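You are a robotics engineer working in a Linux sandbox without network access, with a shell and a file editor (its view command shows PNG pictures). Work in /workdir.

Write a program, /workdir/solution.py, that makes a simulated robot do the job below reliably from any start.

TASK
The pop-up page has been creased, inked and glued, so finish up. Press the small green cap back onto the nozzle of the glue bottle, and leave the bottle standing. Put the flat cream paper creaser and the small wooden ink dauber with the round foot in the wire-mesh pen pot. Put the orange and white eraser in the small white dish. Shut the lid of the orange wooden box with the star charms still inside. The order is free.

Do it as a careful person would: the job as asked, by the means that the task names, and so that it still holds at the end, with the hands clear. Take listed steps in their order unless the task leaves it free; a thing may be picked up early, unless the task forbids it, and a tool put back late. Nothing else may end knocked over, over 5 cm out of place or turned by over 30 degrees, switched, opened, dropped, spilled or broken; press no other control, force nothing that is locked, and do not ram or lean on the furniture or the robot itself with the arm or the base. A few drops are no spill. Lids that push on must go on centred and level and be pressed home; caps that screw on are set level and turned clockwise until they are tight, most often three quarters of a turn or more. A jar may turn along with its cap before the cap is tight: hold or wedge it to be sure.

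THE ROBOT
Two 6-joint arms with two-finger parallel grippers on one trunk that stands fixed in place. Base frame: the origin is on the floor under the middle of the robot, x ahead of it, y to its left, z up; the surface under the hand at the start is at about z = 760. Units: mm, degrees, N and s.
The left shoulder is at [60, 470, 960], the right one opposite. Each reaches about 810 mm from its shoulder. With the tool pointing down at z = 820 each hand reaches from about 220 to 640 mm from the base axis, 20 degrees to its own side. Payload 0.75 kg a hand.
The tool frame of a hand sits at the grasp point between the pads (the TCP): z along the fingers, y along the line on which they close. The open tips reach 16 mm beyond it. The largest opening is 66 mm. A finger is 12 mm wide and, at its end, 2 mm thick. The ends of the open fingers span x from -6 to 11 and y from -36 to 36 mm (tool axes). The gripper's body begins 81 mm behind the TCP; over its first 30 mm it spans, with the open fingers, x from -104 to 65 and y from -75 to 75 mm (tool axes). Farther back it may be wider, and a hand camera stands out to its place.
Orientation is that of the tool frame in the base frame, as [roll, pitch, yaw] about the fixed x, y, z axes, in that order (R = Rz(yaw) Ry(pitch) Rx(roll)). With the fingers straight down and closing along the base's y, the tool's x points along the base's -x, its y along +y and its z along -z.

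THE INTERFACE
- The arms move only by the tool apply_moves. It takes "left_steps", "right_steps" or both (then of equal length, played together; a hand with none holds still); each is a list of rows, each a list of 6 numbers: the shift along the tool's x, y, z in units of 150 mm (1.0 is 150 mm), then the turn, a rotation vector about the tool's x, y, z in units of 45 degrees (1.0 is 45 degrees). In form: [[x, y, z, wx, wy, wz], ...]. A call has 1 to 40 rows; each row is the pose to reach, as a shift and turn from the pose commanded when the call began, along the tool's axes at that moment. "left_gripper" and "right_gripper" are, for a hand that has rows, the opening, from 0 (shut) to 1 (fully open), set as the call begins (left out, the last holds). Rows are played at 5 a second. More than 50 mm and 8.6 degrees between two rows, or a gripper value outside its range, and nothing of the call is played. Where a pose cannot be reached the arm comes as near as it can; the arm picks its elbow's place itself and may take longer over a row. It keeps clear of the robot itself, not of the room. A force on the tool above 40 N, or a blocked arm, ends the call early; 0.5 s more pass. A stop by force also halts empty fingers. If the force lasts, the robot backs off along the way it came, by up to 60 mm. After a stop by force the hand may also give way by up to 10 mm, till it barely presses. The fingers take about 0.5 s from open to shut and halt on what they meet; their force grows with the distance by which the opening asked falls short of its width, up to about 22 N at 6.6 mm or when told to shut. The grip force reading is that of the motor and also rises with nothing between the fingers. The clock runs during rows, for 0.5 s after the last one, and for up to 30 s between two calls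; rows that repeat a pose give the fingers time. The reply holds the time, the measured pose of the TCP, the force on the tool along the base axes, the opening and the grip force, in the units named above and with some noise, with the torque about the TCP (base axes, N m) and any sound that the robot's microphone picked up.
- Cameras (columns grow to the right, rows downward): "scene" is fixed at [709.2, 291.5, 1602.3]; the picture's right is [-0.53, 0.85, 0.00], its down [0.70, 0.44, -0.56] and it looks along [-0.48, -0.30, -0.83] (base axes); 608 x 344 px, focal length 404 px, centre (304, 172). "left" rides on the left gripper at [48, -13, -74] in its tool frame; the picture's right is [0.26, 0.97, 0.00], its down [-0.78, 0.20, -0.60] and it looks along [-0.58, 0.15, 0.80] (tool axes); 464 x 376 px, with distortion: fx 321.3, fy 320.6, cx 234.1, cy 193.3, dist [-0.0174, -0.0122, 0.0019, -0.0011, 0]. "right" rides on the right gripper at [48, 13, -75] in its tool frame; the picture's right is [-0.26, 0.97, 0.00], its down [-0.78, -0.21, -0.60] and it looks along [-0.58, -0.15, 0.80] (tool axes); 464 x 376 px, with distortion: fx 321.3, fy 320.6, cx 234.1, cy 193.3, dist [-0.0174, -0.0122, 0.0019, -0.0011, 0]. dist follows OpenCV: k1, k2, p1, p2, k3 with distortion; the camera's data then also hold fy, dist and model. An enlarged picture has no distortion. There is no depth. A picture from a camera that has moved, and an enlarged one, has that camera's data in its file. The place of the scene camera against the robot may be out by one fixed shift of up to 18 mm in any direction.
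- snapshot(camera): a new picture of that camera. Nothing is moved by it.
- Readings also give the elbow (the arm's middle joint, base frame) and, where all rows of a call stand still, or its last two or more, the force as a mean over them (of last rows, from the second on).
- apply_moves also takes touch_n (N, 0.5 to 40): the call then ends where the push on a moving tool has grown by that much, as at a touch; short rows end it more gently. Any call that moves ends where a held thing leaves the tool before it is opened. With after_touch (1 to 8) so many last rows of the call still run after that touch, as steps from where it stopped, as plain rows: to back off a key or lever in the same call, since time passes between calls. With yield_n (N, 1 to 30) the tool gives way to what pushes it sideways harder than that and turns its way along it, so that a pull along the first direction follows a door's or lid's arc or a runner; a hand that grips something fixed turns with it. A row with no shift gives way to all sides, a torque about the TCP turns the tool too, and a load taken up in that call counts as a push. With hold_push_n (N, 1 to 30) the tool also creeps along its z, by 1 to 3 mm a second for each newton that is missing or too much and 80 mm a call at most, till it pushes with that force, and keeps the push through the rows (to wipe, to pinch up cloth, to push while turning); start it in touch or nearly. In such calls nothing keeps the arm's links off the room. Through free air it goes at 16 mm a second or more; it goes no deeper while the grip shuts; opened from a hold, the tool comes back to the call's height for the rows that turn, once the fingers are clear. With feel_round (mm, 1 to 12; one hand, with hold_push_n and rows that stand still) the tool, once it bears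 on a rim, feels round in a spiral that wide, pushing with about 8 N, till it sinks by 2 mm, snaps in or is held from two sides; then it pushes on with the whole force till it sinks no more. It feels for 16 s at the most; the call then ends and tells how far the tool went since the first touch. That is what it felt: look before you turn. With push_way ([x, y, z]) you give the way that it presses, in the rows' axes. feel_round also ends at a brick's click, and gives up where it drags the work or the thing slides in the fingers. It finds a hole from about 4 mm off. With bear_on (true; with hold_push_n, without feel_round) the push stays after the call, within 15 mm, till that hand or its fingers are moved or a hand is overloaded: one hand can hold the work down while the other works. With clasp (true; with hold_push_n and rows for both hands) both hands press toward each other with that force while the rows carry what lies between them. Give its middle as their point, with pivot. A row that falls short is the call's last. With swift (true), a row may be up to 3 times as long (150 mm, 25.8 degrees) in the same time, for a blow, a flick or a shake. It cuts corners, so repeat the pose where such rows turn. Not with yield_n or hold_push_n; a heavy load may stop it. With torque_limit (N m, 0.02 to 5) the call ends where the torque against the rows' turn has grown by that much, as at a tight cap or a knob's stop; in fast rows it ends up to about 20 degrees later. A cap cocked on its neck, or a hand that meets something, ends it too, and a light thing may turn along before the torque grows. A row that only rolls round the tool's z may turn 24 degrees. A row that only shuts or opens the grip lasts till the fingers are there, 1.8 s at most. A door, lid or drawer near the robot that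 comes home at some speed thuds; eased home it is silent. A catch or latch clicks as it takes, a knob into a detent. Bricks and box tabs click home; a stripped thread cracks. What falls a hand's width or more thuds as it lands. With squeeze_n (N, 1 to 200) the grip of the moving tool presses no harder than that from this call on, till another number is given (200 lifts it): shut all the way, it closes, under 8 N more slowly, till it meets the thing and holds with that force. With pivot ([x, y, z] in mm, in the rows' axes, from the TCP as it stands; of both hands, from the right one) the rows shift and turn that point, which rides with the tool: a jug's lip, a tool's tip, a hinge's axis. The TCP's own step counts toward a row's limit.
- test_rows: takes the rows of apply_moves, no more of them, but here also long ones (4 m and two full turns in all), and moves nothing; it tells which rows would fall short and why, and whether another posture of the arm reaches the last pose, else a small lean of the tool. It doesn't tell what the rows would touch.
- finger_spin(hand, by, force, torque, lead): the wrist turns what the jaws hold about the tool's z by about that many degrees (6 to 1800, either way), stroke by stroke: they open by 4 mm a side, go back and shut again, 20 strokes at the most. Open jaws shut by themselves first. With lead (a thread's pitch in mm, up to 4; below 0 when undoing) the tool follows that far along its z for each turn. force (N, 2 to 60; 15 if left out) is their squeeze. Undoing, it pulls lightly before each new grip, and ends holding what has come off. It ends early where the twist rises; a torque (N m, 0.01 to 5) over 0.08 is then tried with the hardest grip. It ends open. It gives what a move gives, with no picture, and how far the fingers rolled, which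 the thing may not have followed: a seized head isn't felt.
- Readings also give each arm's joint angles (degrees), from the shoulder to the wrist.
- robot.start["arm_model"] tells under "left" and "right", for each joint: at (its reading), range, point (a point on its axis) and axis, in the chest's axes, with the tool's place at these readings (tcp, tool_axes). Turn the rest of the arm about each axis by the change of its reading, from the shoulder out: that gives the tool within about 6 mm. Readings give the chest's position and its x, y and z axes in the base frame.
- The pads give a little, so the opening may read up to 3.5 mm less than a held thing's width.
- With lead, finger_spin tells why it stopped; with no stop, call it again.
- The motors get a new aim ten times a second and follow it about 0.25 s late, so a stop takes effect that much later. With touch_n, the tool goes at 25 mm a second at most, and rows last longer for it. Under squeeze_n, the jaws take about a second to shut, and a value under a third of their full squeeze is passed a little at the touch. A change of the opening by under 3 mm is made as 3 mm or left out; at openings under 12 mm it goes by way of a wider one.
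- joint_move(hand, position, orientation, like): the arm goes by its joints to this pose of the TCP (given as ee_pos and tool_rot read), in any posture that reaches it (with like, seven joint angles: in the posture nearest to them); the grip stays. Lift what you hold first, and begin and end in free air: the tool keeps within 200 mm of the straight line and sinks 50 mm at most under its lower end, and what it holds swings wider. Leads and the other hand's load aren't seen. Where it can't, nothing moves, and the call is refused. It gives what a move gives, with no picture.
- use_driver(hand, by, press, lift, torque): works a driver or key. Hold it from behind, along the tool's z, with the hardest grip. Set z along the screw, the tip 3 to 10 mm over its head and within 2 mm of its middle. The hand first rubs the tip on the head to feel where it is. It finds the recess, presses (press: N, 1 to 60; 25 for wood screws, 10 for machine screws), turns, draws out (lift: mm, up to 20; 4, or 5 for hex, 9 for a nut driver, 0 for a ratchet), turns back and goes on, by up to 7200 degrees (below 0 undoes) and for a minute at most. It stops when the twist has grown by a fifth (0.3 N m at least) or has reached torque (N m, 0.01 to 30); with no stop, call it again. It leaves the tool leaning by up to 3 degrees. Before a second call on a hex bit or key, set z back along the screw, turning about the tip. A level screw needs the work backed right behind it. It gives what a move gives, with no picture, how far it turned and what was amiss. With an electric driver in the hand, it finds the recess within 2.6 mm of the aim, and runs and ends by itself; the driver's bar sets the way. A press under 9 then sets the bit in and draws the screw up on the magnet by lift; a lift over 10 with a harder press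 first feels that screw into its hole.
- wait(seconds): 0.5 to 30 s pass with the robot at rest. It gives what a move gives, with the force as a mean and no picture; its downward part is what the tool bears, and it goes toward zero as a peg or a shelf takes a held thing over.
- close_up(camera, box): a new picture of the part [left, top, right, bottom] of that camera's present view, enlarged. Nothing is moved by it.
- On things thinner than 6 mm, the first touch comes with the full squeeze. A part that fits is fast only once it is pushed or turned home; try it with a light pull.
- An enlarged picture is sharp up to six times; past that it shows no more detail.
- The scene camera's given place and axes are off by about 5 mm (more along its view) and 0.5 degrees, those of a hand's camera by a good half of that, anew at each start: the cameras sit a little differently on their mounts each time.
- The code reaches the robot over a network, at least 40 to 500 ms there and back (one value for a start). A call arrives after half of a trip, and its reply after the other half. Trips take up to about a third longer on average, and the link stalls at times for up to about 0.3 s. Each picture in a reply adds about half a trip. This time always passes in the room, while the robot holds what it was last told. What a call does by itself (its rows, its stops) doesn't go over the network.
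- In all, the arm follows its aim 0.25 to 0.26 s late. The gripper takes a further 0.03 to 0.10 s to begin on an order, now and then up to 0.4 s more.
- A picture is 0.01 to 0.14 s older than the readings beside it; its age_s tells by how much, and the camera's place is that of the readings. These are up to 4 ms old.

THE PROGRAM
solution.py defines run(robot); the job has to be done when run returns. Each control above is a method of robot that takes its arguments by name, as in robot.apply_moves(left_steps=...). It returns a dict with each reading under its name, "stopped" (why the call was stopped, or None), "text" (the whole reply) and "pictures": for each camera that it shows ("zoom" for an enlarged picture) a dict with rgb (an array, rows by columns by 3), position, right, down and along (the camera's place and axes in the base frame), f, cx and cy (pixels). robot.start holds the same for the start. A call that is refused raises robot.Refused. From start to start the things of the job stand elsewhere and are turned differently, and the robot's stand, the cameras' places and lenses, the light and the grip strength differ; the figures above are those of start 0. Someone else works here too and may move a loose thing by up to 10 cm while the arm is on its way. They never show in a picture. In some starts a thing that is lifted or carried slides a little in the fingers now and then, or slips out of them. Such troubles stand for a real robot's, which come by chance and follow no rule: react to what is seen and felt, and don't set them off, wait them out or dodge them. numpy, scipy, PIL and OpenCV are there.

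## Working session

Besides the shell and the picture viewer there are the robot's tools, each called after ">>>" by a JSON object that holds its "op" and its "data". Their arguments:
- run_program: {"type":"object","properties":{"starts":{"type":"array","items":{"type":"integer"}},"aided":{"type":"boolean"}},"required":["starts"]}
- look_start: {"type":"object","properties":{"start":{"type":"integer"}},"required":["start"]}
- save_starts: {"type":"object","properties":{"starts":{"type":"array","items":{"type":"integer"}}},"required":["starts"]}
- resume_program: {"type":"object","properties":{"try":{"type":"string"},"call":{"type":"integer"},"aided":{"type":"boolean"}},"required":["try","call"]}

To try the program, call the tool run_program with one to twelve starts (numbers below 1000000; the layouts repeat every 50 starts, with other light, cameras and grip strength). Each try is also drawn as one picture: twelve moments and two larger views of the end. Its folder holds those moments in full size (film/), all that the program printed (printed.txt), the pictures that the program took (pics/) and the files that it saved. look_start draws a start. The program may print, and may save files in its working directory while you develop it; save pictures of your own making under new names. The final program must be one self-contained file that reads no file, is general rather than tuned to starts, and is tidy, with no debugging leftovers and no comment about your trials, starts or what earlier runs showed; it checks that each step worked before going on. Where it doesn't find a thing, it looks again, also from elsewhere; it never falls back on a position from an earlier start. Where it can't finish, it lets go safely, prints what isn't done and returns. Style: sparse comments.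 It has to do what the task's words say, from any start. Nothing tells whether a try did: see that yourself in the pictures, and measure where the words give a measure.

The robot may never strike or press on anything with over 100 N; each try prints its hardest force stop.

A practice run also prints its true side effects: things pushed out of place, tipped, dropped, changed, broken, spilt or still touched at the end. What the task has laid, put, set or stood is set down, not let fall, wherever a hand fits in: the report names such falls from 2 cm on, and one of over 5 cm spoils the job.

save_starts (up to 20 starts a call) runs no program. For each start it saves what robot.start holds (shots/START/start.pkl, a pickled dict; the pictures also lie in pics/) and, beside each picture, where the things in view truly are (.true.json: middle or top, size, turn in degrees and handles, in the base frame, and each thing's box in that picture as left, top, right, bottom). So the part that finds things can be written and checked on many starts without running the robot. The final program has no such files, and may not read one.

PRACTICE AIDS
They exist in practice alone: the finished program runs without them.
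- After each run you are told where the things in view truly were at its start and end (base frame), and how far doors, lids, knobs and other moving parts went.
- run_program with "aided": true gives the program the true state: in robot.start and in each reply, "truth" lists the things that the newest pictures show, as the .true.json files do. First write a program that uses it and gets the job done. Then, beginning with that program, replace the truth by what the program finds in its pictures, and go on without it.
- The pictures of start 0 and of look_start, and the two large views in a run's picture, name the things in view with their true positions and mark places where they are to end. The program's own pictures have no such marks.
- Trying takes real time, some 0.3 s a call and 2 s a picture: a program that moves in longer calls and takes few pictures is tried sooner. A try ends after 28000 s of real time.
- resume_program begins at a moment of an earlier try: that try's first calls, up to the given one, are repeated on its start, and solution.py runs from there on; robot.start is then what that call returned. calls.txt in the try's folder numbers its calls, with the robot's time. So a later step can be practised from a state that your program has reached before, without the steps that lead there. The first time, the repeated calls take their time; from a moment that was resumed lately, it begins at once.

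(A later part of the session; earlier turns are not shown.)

```bash
cd /workdir && ls -la . src dev && wc -l src/*.py
```

```text
.:
total 112
drwxr-xr-x  8 agent agent  4096 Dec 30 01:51 .
drwxr-xr-x 22 root  root   4096 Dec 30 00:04 ..
drwxr-xr-x  2 agent agent  4096 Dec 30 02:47 dev
drwxr-xr-x  2 agent agent  4096 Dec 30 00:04 pics
drwxr-xr-x 43 agent agent  4096 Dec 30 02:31 runs
drwxr-xr-x 32 agent agent  4096 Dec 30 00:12 shots
-rw-r--r--  1 agent agent 75466 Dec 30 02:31 solution.py
drwxr-xr-x  2 agent agent  4096 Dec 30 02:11 src
drwxr-xr-x  3 agent agent  4096 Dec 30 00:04 start0

dev:
total 2284
drwxr-xr-x 2 agent agent   4096 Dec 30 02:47 .
drwxr-xr-x 8 agent agent   4096 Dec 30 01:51 ..
-rwxr-xr-x 1 agent agent    118 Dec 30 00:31 build.sh
-rw-r--r-- 1 agent agent    667 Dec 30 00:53 cal1.py
-rw-r--r-- 1 agent agent    802 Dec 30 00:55 cal2.py
-rw-r--r-- 1 agent agent    889 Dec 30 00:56 cal3.py
-rw-r--r-- 1 agent agent    741 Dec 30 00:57 cal4.py
-rw-r--r-- 1 agent agent 102871 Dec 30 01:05 cal_0.pkl
-rw-r--r-- 1 agent agent 107409 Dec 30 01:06 cal_1.pkl
-rw-r--r-- 1 agent agent  80185 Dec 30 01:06 cal_10.pkl
-rw-r--r-- 1 agent agent  95597 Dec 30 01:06 cal_11.pkl
-rw-r--r-- 1 agent agent 118471 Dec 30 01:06 cal_2.pkl
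-rw-r--r-- 1 agent agent  62198 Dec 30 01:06 cal_3.pkl
-rw-r--r-- 1 agent agent  64454 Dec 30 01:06 cal_4.pkl
-rw-r--r-- 1 agent agent  71837 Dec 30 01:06 cal_5.pkl
-rw-r--r-- 1 agent agent 100493 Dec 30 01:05 cal_6.pkl
-rw-r--r-- 1 agent agent  96125 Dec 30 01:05 cal_7.pkl
-rw-r--r-- 1 agent agent  80233 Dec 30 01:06 cal_8.pkl
-rw-r--r-- 1 agent agent  85395 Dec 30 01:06 cal_9.pkl
-rw-r--r-- 1 agent agent    231 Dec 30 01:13 close.py
-rw-r--r-- 1 agent agent   1217 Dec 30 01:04 col1.py
-rw-r--r-- 1 agent agent    588 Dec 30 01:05 det1.py
-rw-r--r-- 1 agent agent    622 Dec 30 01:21 det2.py
-rw-r--r-- 1 agent agent    737 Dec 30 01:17 det3.py
-rw-r--r-- 1 agent agent   1191 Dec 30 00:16 exp1.py
-rw-r--r-- 1 agent agent   1465 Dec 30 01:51 exp10.py
-rw-r--r-- 1 agent agent   1304 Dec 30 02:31 exp11.py
-rw-r--r-- 1 agent agent   1555 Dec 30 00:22 exp2.py
-rw-r--r-- 1 agent agent   1778 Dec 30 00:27 exp3.py
-rw-r--r-- 1 agent agent   2408 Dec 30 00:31 exp4.py
-rw-r--r-- 1 agent agent   2776 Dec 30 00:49 exp5.py
-rw-r--r-- 1 agent agent   1411 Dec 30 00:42 exp6.py
-rw-r--r-- 1 agent agent   2867 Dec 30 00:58 exp7.py
-rw-r--r-- 1 agent agent    395 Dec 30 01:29 exp8.py
-rw-r--r-- 1 agent agent   2410 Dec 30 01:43 exp9.py
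-rw-r--r-- 1 agent agent    723 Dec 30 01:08 gauge.py
-rw-r--r-- 1 agent agent    278 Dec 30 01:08 gauge_0.pkl
-rw-r--r-- 1 agent agent    278 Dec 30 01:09 gauge_1.pkl
-rw-r--r-- 1 agent agent    278 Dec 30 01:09 gauge_10.pkl
-rw-r--r-- 1 agent agent    278 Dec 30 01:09 gauge_11.pkl
-rw-r--r-- 1 agent agent    278 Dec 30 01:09 gauge_2.pkl
-rw-r--r-- 1 agent agent    278 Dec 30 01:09 gauge_3.pkl
-rw-r--r-- 1 agent agent    278 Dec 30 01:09 gauge_4.pkl
-rw-r--r-- 1 agent agent    278 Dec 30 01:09 gauge_5.pkl
-rw-r--r-- 1 agent agent    278 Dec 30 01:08 gauge_6.pkl
-rw-r--r-- 1 agent agent    278 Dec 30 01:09 gauge_7.pkl
-rw-r--r-- 1 agent agent    278 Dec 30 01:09 gauge_8.pkl
-rw-r--r-- 1 agent agent    278 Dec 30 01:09 gauge_9.pkl
-rw-r--r-- 1 agent agent   1233 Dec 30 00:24 grip0.py
-rw-r--r-- 1 agent agent    708 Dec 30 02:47 inh1.py
-rw-r--r-- 1 agent agent   2592 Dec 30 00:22 kin0.py
-rw-r--r-- 1 agent agent   1930 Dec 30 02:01 kin1.py
-rw-r--r-- 1 agent agent   3171 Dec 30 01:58 kin2.py
-rw-r--r-- 1 agent agent   1134 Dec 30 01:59 kin3.py
-rw-r--r-- 1 agent agent    787 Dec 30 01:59 kin4.py
-rw-r--r-- 1 agent agent   1820 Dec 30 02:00 kin5.py
-rw-r--r-- 1 agent agent   1464 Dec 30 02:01 kin6.py
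-rw-r--r-- 1 agent agent   1802 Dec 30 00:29 lag0.py
-rw-r--r-- 1 agent agent   1801 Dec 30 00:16 lib0.py
-rw-r--r-- 1 agent agent   2505 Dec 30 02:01 load.py
-rw-r--r-- 1 agent agent   1835 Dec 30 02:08 look1.py
-rw-r--r-- 1 agent agent 927695 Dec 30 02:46 m.png
-rw-r--r-- 1 agent agent    622 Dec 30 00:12 mont.py
-rw-r--r-- 1 agent agent    340 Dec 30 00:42 mv.py
-rw-r--r-- 1 agent agent    500 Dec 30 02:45 mv1.py
-rw-r--r-- 1 agent agent   1513 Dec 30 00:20 ortho.py
-rw-r--r-- 1 agent agent    563 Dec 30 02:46 pic.py
-rw-r--r-- 1 agent agent   1368 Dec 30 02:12 plan1.py
-rw-r--r-- 1 agent agent   5194 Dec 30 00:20 reg0.py
-rw-r--r-- 1 agent agent    426 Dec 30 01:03 shape1.py
-rw-r--r-- 1 agent agent   1430 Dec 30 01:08 shape2.py
-rw-r--r-- 1 agent agent   1256 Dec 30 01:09 shape3.py
-rw-r--r-- 1 agent agent   1011 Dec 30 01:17 shape4.py
-rw-r--r-- 1 agent agent    791 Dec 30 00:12 summ.py
-rw-r--r-- 1 agent agent   5819 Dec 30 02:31 trace.py
-rw-r--r-- 1 agent agent   3168 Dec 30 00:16 truepose.py
-rw-r--r-- 1 agent agent   1093 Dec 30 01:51 vw.py
-rw-r--r-- 1 agent agent    248 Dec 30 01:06 wood_0.pkl
-rw-r--r-- 1 agent agent    248 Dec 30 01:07 wood_1.pkl
-rw-r--r-- 1 agent agent    248 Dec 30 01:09 wood_10.pkl
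-rw-r--r-- 1 agent agent    248 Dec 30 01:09 wood_11.pkl
-rw-r--r-- 1 agent agent    248 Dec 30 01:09 wood_2.pkl
-rw-r--r-- 1 agent agent    248 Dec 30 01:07 wood_3.pkl
-rw-r--r-- 1 agent agent    248 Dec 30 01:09 wood_4.pkl
-rw-r--r-- 1 agent agent    248 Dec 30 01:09 wood_5.pkl
-rw-r--r-- 1 agent agent    248 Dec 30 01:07 wood_6.pkl
-rw-r--r-- 1 agent agent    248 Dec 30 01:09 wood_7.pkl
-rw-r--r-- 1 agent agent    248 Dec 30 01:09 wood_8.pkl
-rw-r--r-- 1 agent agent    248 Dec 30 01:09 wood_9.pkl

src:
total 96
drwxr-xr-x 2 agent agent  4096 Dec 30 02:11 .
drwxr-xr-x 8 agent agent  4096 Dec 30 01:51 ..
-rw-r--r-- 1 agent agent  2383 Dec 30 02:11 10_geometry.py
-rw-r--r-- 1 agent agent 11118 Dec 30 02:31 20_arm.py
-rw-r--r-- 1 agent agent  3189 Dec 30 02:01 30_camera.py
-rw-r--r-- 1 agent agent  9807 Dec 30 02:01 40_calibration.py
-rw-r--r-- 1 agent agent  5714 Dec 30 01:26 50_things.py
-rw-r--r-- 1 agent agent  7091 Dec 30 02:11 55_seeing.py
-rw-r--r-- 1 agent agent  8582 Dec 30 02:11 60_planning.py
-rw-r--r-- 1 agent agent  4272 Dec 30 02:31 62_goals.py
-rw-r--r-- 1 agent agent  6840 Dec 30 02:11 65_world.py
-rw-r--r-- 1 agent agent  9347 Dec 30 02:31 70_job.py
   88 src/10_geometry.py
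  217 src/20_arm.py
   78 src/30_camera.py
  184 src/40_calibration.py
  121 src/50_things.py
  122 src/55_seeing.py
  182 src/60_planning.py
  113 src/62_goals.py
  129 src/65_world.py
  223 src/70_job.py
 1457 total
```

```bash
cd /workdir && cat src/00*.py src/10_geometry.py src/20_arm.py src/30_camera.py
```

```text
"""Tidies the craft table: caps the glue, puts the tools and the eraser away, shuts the box.

Lengths are in mm, angles in degrees, poses are 4 x 4 matrices (or stacks of them) in the base frame.
"""
import itertools

import cv2
import numpy as np
from scipy.linalg import block_diag
from scipy.spatial.transform import Rotation

TABLE = 760.0
UP = np.array([0.0, 0.0, 1.0])


class Trouble(Exception):
    """A step did not go as planned and has to be begun anew."""


# ---------------------------------------------------------------- geometry

def shift(x=0.0, y=0.0, z=0.0):
    offset = np.stack(np.broadcast_arrays(x, y, z), -1)
    pose = np.tile(np.eye(4), offset.shape[:-1] + (1, 1))
    pose[..., :3, 3] = offset
    return pose


def turn(axis, angle):
    angle = np.radians(angle)
    i, j = {'x': (1, 2), 'y': (2, 0), 'z': (0, 1)}[axis]
    pose = np.tile(np.eye(4), np.shape(angle) + (1, 1))
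    pose[..., i, i] = pose[..., j, j] = np.cos(angle)
    pose[..., j, i] = np.sin(angle)
    pose[..., i, j] = -np.sin(angle)
    return pose


def make_pose(rotation, position):
    pose = shift(*np.transpose(position))
    pose[..., :3, :3] = rotation.as_matrix()
    return pose


def nudge(vector):
    """The pose of a shift and a rotation vector."""
    return make_pose(Rotation.from_rotvec(vector[..., 3:], degrees=True), vector[..., :3])


def as_vector(pose):
    return np.r_[pose[:3, 3], Rotation.from_matrix(pose[:3, :3]).as_rotvec(degrees=True)]


def inverse(pose):
    return np.linalg.inv(pose)


def place(pose):
    return pose[..., :3, 3]


def carry(pose, points):
    """Points (n, 3) as seen from outside the pose or each pose of a stack."""
    return points @ np.swapaxes(pose[..., :3, :3], -1, -2) + pose[..., None, :3, 3]


def norm(vectors):
    return np.linalg.norm(vectors, axis=-1)


def unit(vectors):
    return vectors / np.maximum(norm(vectors), 1e-9)[..., None]


def angle_between(a, b):
    return np.degrees(np.arccos(np.clip(np.sum(unit(a) * unit(b), -1), -1, 1)))


def grid(*axes):
    """All combinations of the values, as one flat array for each axis."""
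    return [a.ravel().astype(float) for a in np.meshgrid(*axes, indexing='ij')]


def aim(heading, tilt=0.0):
    """The tool pointing down, then tilted toward the heading, which its camera also faces."""
    return turn('z', heading) @ turn('y', 180.0 - np.asarray(tilt))


# ---------------------------------------------------------------- arms

OPENING = 66.0
SCATTER = np.array([0.08, 0.2, 0.15, 0.1, 0.1, 0.1])
STIFFNESS = np.array([43.0, 265, 227, 10, 37, 10])  # N m a radian


class Arm:
    """One arm. The motors read the joint angles less self.offsets; self.flaws bend the arm a little more."""

    def __init__(self, robot, side):
        self.robot, self.side = robot, side
        self.sign = 1 if side == 'left' else -1
        model = robot.start['arm_model'][side]
        points = np.array(model['point']) + robot.start['chest position']
        tool = make_pose(Rotation.from_matrix(np.transpose(model['tool_axes'])),
                         np.add(model['tcp'], robot.start['chest position']))
        self.shoulder = points[1]
        self.lengths = norm(np.diff([points[1], points[3], points[5], place(tool)], axis=0))
        self.motors = self.solve(tool)
        self.limits = self._limits(model)
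        self.command, self.command_known = self.motors.copy(), False
        self.offsets, self.flaws = np.zeros(6), np.zeros(self.flaw_basis(self.motors).shape[1])
        self.camera = Camera(robot, self)
        self.opening = OPENING
        self.reply = robot.start

    def _limits(self, model):
        joints = [0, 1, 3, 4, 5, 6]
        axes = [frame[:3, k] for frame, k in zip(self.frames(self.motors), (2, 1, 1, 0, 1, 0))]
        sense = np.sign(np.sum(axes * np.array(model['axis'])[joints], axis=1))
        ends = np.array(model['range'])[joints] - np.array(model['at'])[joints, None]
        limits = np.sort(self.motors[:, None] + sense[:, None] * ends) + [6, -6]
        # Keep off the stretched elbow and the straight wrist.
        limits[2, 0], limits[4, 0] = 24, 14
        return limits

    def frames(self, q):
        q = np.moveaxis(q, -1, 0)
        waist = shift(*self.shoulder) @ turn('z', q[0])
        upper = waist @ turn('y', q[1])
        elbow = upper @ shift(self.lengths[0]) @ turn('y', q[2])
        forearm = elbow @ turn('x', q[3])
        wrist = forearm @ shift(self.lengths[1]) @ turn('y', q[4])
        return waist, upper, elbow, forearm, wrist, wrist @ turn('x', q[5])

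    def forward(self, q):
        return self.frames(q)[5] @ shift(self.lengths[2]) @ turn('y', 90)

    def solve(self, pose):
        a, b, c = self.lengths
        d = place(pose) - c * pose[..., :3, 2] - self.shoulder
        waist = np.arctan2(d[..., 1], d[..., 0])
        elbow = np.arccos(np.clip((norm(d) ** 2 - a * a - b * b) / (2 * a * b), -1, 1))
        upper = -np.arctan2(d[..., 2], norm(d[..., :2])) - np.arctan2(b * np.sin(elbow), a + b * np.cos(elbow))
        m = turn('y', -np.degrees(upper + elbow)) @ turn('z', -np.degrees(waist)) @ pose @ turn('y', -90)
        return np.degrees(np.stack([waist, upper, elbow, np.arctan2(m[..., 1, 0], -m[..., 2, 0]),
                                    np.arccos(np.clip(m[..., 0, 0], -1, 1)),
                                    np.arctan2(m[..., 0, 1], m[..., 0, 2])], -1))

    def flaw_basis(self, q):
        """How likely faults of the links and gears shift and turn the tool, one in each column."""
        columns, tool = [], inverse(self.forward(q))
        for frame, angle in zip(tool @ self.frames(q), np.radians(q)):
            axes = frame[:3, :3]
            shifts = np.vstack([axes, np.zeros((3, 3))])
            turns = np.vstack([np.radians(np.cross(place(frame), axes.T)).T, axes])
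            fault = np.hstack([0.5 * shifts, 0.15 * turns])
            columns += [fault, fault * np.sin(angle), fault * np.cos(angle)]
        return np.hstack(columns)

    def flaw(self, q):
        return nudge(self.flaw_basis(q) @ self.flaws)

    def joints_for(self, pose):
        return self.solve(pose @ inverse(self.flaw(self.solve(pose))))

    def leeway(self, q):
        """Degrees left to the nearest joint limit."""
        motors = q - self.offsets
        return np.minimum(motors - self.limits[:, 0], self.limits[:, 1] - motors).min(-1)

    @property
    def joints(self):
        return self.motors + self.offsets

    @property
    def pose(self):
        return self.forward(self.joints) @ self.flaw(self.joints)

    @property
    def width(self):
        return self.reading('width')

    def reading(self, name):
        return np.array(self.reply[f'{self.side}_{name}'], float)

    def read(self, reply):
        self.reply = reply
        rotation = Rotation.from_euler('xyz', self.reading('tool_rot'), degrees=True)
        self.motors = self.solve(make_pose(rotation, self.reading('ee_pos')))

    def anchor(self):
        """Rows are steps from the commanded pose, which only a joint move makes known. Needs free air."""
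        if not self.command_known:
            pose = self.forward(self.motors)
            angles = Rotation.from_matrix(pose[:3, :3]).as_euler('xyz', degrees=True)
            self.command, self.command_known = self.motors.copy(), True
            self.read(self.robot.joint_move(hand=self.side, position=place(pose).tolist(), orientation=angles.tolist(),
                                            like=self.reading('joint angles').tolist()))

    def play(self, commands, **options):
        """Plays rows of motor angles. Returns why they were cut short, if they were."""
        commands = self._within_step_limits(commands)
        for first in range(0, len(commands), 40):
            part = np.array(commands[first:first + 40])
            steps = inverse(self.forward(self.command)) @ self.forward(part)
            rows = [(as_vector(step) / np.repeat([150, 45], 3)).tolist() for step in steps]
            reply = self.robot.apply_moves(**{f'{self.side}_steps': rows}, **options)
            self.read(reply)
            stopped = reply['stopped'] or ('out of reach' if 'approached as far as' in reply['text'] else None)
            if stopped:
                self.command, self.command_known = self.motors.copy(), False
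                return stopped
            self.command = part[-1]
        return None

    def _within_step_limits(self, commands):
        rows = []
        for before, row in zip([self.command, *commands], commands):
            step = as_vector(inverse(self.forward(before)) @ self.forward(row))
            rows.extend(subdivide(np.array([before, row]), int(max(norm(step[:3]) / 44, norm(step[3:]) / 7.6)) + 1)[1:])
        return rows

    def friction(self, q):
        """How far the command has to lead each joint to turn it backward, and forward."""
        reach = norm((place(self.frames(q)[4]) - self.shoulder)[:2])
        return (-np.array([0.13, 0.35 + reach / 230, 0.68, 0.17, 0.27, 0.17]),
                np.array([0.13, 0.0, 0.08, 0.15, 0.27, 0.17]))

    def follow(self, path, step=30.0, **options):
        """Moves through joint angles, leading each joint by the lag that its friction causes."""
        fine = subdivide(np.vstack([self.joints, path]), 40)
        poses = self.forward(fine)
        spans = np.maximum(norm(np.diff(place(poses), axis=0)) / step,
                           norm(np.diff(poses[:, :3, :3], axis=0).reshape(-1, 9)) / 0.15)
        progress = np.r_[0, np.cumsum(spans)]
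        count = int(progress[-1]) + 1
        # The last rows of a long move are shorter, so that the arm does not overshoot.
        marks = np.arange(1, count + 1) if count < 3 else np.r_[1:count, count - 0.4, count - 0.1, count]
        rows = np.stack([np.interp(marks * progress[-1] / count, progress, joint) for joint in fine.T], -1)
        lag, commands = self.command - self.motors, []
        for before, row in zip([self.joints, *rows], rows):
            lag = np.clip(lag + 25 * (row - before), *self.friction(row))
            commands.append(row - self.offsets + lag)
        return self.play(commands, **options)

    def line(self, target, start=None):
        """Joint angles along the straight way to the target."""
        start = self.pose if start is None else start
        way = as_vector(inverse(start) @ target)
        count = int(max(norm(way[:3]) / 10, norm(way[3:]) / 5)) + 1
        return np.array([self.joints_for(start @ nudge(way * k / count)) for k in range(1, count + 1)])

    def jacobian(self, point):
        """Millimetres by which a point of the tool moves for each degree of each joint."""
        points = carry(self.forward(self.joints + 0.01 * np.eye(7, 6)), point[None])[:, 0]
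        return (points[:6] - points[6]).T / 0.01

    def settle(self, goal, point, slack, tries=6):
        """Brings a point of the tool to within the slack of the goal, in each axis, as the readings tell.

        A joint that moves stops a little off its aim, so only as few joints move as are worth it.
        """
        for _ in range(tries):
            error, slopes = (goal - carry(self.pose, point[None])[0]) / slack, self.jacobian(point) / np.reshape(slack, (-1, 1))
            if norm(error) < 1:
                break
            choices = []
            for moving in itertools.product((0, 1), (0, 1), (0, 1), (0, 1), (0, 1), [0]):
                own = slopes * moving
                step = np.linalg.solve(own.T @ own + np.diag([0.1, 0.1, 0.1, 2, 2, 2]), own.T @ error)
                choices.append((error @ (error - own @ step) + np.sum((own * SCATTER) ** 2), step))
            wanted = min(choices, key=lambda choice: choice[0])[1]
            if not wanted.any():
                break
            lag, (backward, forward) = self.command - self.motors, self.friction(self.joints)
            lag = np.select([wanted > 0, wanted < 0], [np.maximum(lag, forward - 0.1), np.minimum(lag, backward + 0.1)], lag)
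            self.play([self.motors + wanted + lag] * 2)

    def sink(self, point, depth):
        """Lowers a point of the tool with the shoulder alone, so that friction keeps the other joints exactly in place."""
        commands = np.tile(self.command, (int(depth / 2.5) + 1, 1))
        commands[:, 1] = self.motors[1] - np.linspace(0, depth, len(commands) + 1)[1:] / self.jacobian(point)[2, 1]
        return self.play(commands)

    def press(self, point, forces):
        """Pushes a point of the tool straight down with each force in turn, and keeps the soft joints from yielding sideways."""
        start, lead = self.pose @ shift(*point), self.command - self.motors
        for force in forces:
            sunk = start[2, 3] - carry(self.pose, point[None])[0, 2]
            wanted = self.joints_for(shift(z=-sunk) @ start @ shift(*-point))
            lead += 0.6 * (wanted - self.joints)
            torques = -force * np.degrees(self.jacobian(point)[2]) / 1000
            if self.play([wanted - self.offsets + lead + np.degrees(torques / STIFFNESS)] * 2):
                break

    def grip(self, opening, rows=3, **options):
        self.opening = float(np.clip(opening, 0, OPENING))
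        self.play([self.command] * rows, **{f'{self.side}_gripper': self.opening / OPENING}, **options)


def subdivide(corners, parts):
    marks = np.linspace(0, len(corners) - 1, (len(corners) - 1) * parts + 1)
    return np.stack([np.interp(marks, np.arange(len(corners)), column) for column in corners.T], -1)


# ---------------------------------------------------------------- pictures

def camera_pose(picture):
    axes = np.transpose([picture['right'], picture['down'], picture['along']])
    return make_pose(Rotation.from_matrix(axes), picture['position'])


def blur(image, sigma):
    return cv2.GaussianBlur(image, (0, 0), sigma)


def masked_blur(image, mask, sigma):
    return blur(image * mask, sigma) / (blur(mask, sigma) + 1e-6)


class View:
    """A picture without distortion, and the pose of its camera."""

    def __init__(self, picture, camera):
        self.camera, self.rgb = camera, np.asarray(picture['rgb'])
        self.f, self.centre = picture['f'], np.array([picture['cx'], picture['cy']])
        self.size = np.array(self.rgb.shape[1::-1])
        self.pose = self.given_pose = camera_pose(picture)
        self.levels = {}

    def project(self, points):
        local = (points - place(self.pose)) @ self.pose[:3, :3]
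        return self.centre + self.f * local[..., :2] / np.maximum(local[..., 2:], 1e-3)

    def contains(self, pixels, margin=0):
        return np.all((pixels >= margin) & (pixels <= self.size - 1 - margin), -1)

    def rays(self, pixels):
        """Directions in the camera's own axes."""
        return unit(np.c_[pixels - self.centre, np.full(len(pixels), self.f)])


class Camera:
    """The scene camera, or the camera of an arm. self.error leads from its given place to its true one."""

    def __init__(self, robot, arm=None):
        self.robot, self.arm, self.name = robot, arm, arm.side if arm else 'scene'
        self.frame = View(robot.start['pictures'][self.name], self)
        self.given_mount = inverse(arm.forward(arm.motors)) @ self.frame.given_pose if arm else None
        self.error, self.wood = np.eye(4), None

    @property
    def mount(self):
        return self.given_mount @ self.error

    def true_pose(self, view):
        if self.arm is None:
            return view.given_pose @ self.error
        joints = view.motors + self.arm.offsets
        return self.arm.forward(joints) @ self.arm.flaw(joints) @ self.mount

    def present_frame(self):
        """What the whole picture would cover now."""
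        self.frame.pose = self.arm.pose @ self.mount if self.arm else self.true_pose(self.frame)
        return self.frame

    def shoot(self, pixel=None, zoom=1.0):
        half = self.frame.size / 2 / zoom
        middle = half if pixel is None else np.clip(pixel, half, self.frame.size - half)
        box = np.clip(np.r_[middle - half, middle + half], 0, np.tile(self.frame.size, 2))
        view = View(self.robot.close_up(camera=self.name, box=box.round(1).tolist())['pictures']['zoom'], self)
        if self.arm:
            view.motors = self.arm.solve(view.given_pose @ inverse(self.given_mount))
        view.pose = self.true_pose(view)
        return view

    def shoot_at(self, point, span):
        """A picture of about the span around the point, or of the part of the view that is nearest to it."""
        frame = self.present_frame()
        zoom = frame.size.min() * norm(point - place(frame.pose)) / (frame.f * span)
        return self.shoot(frame.project(point), np.clip(zoom, 1, 6))

cat: 'src/00*.py': No such file or directory
```

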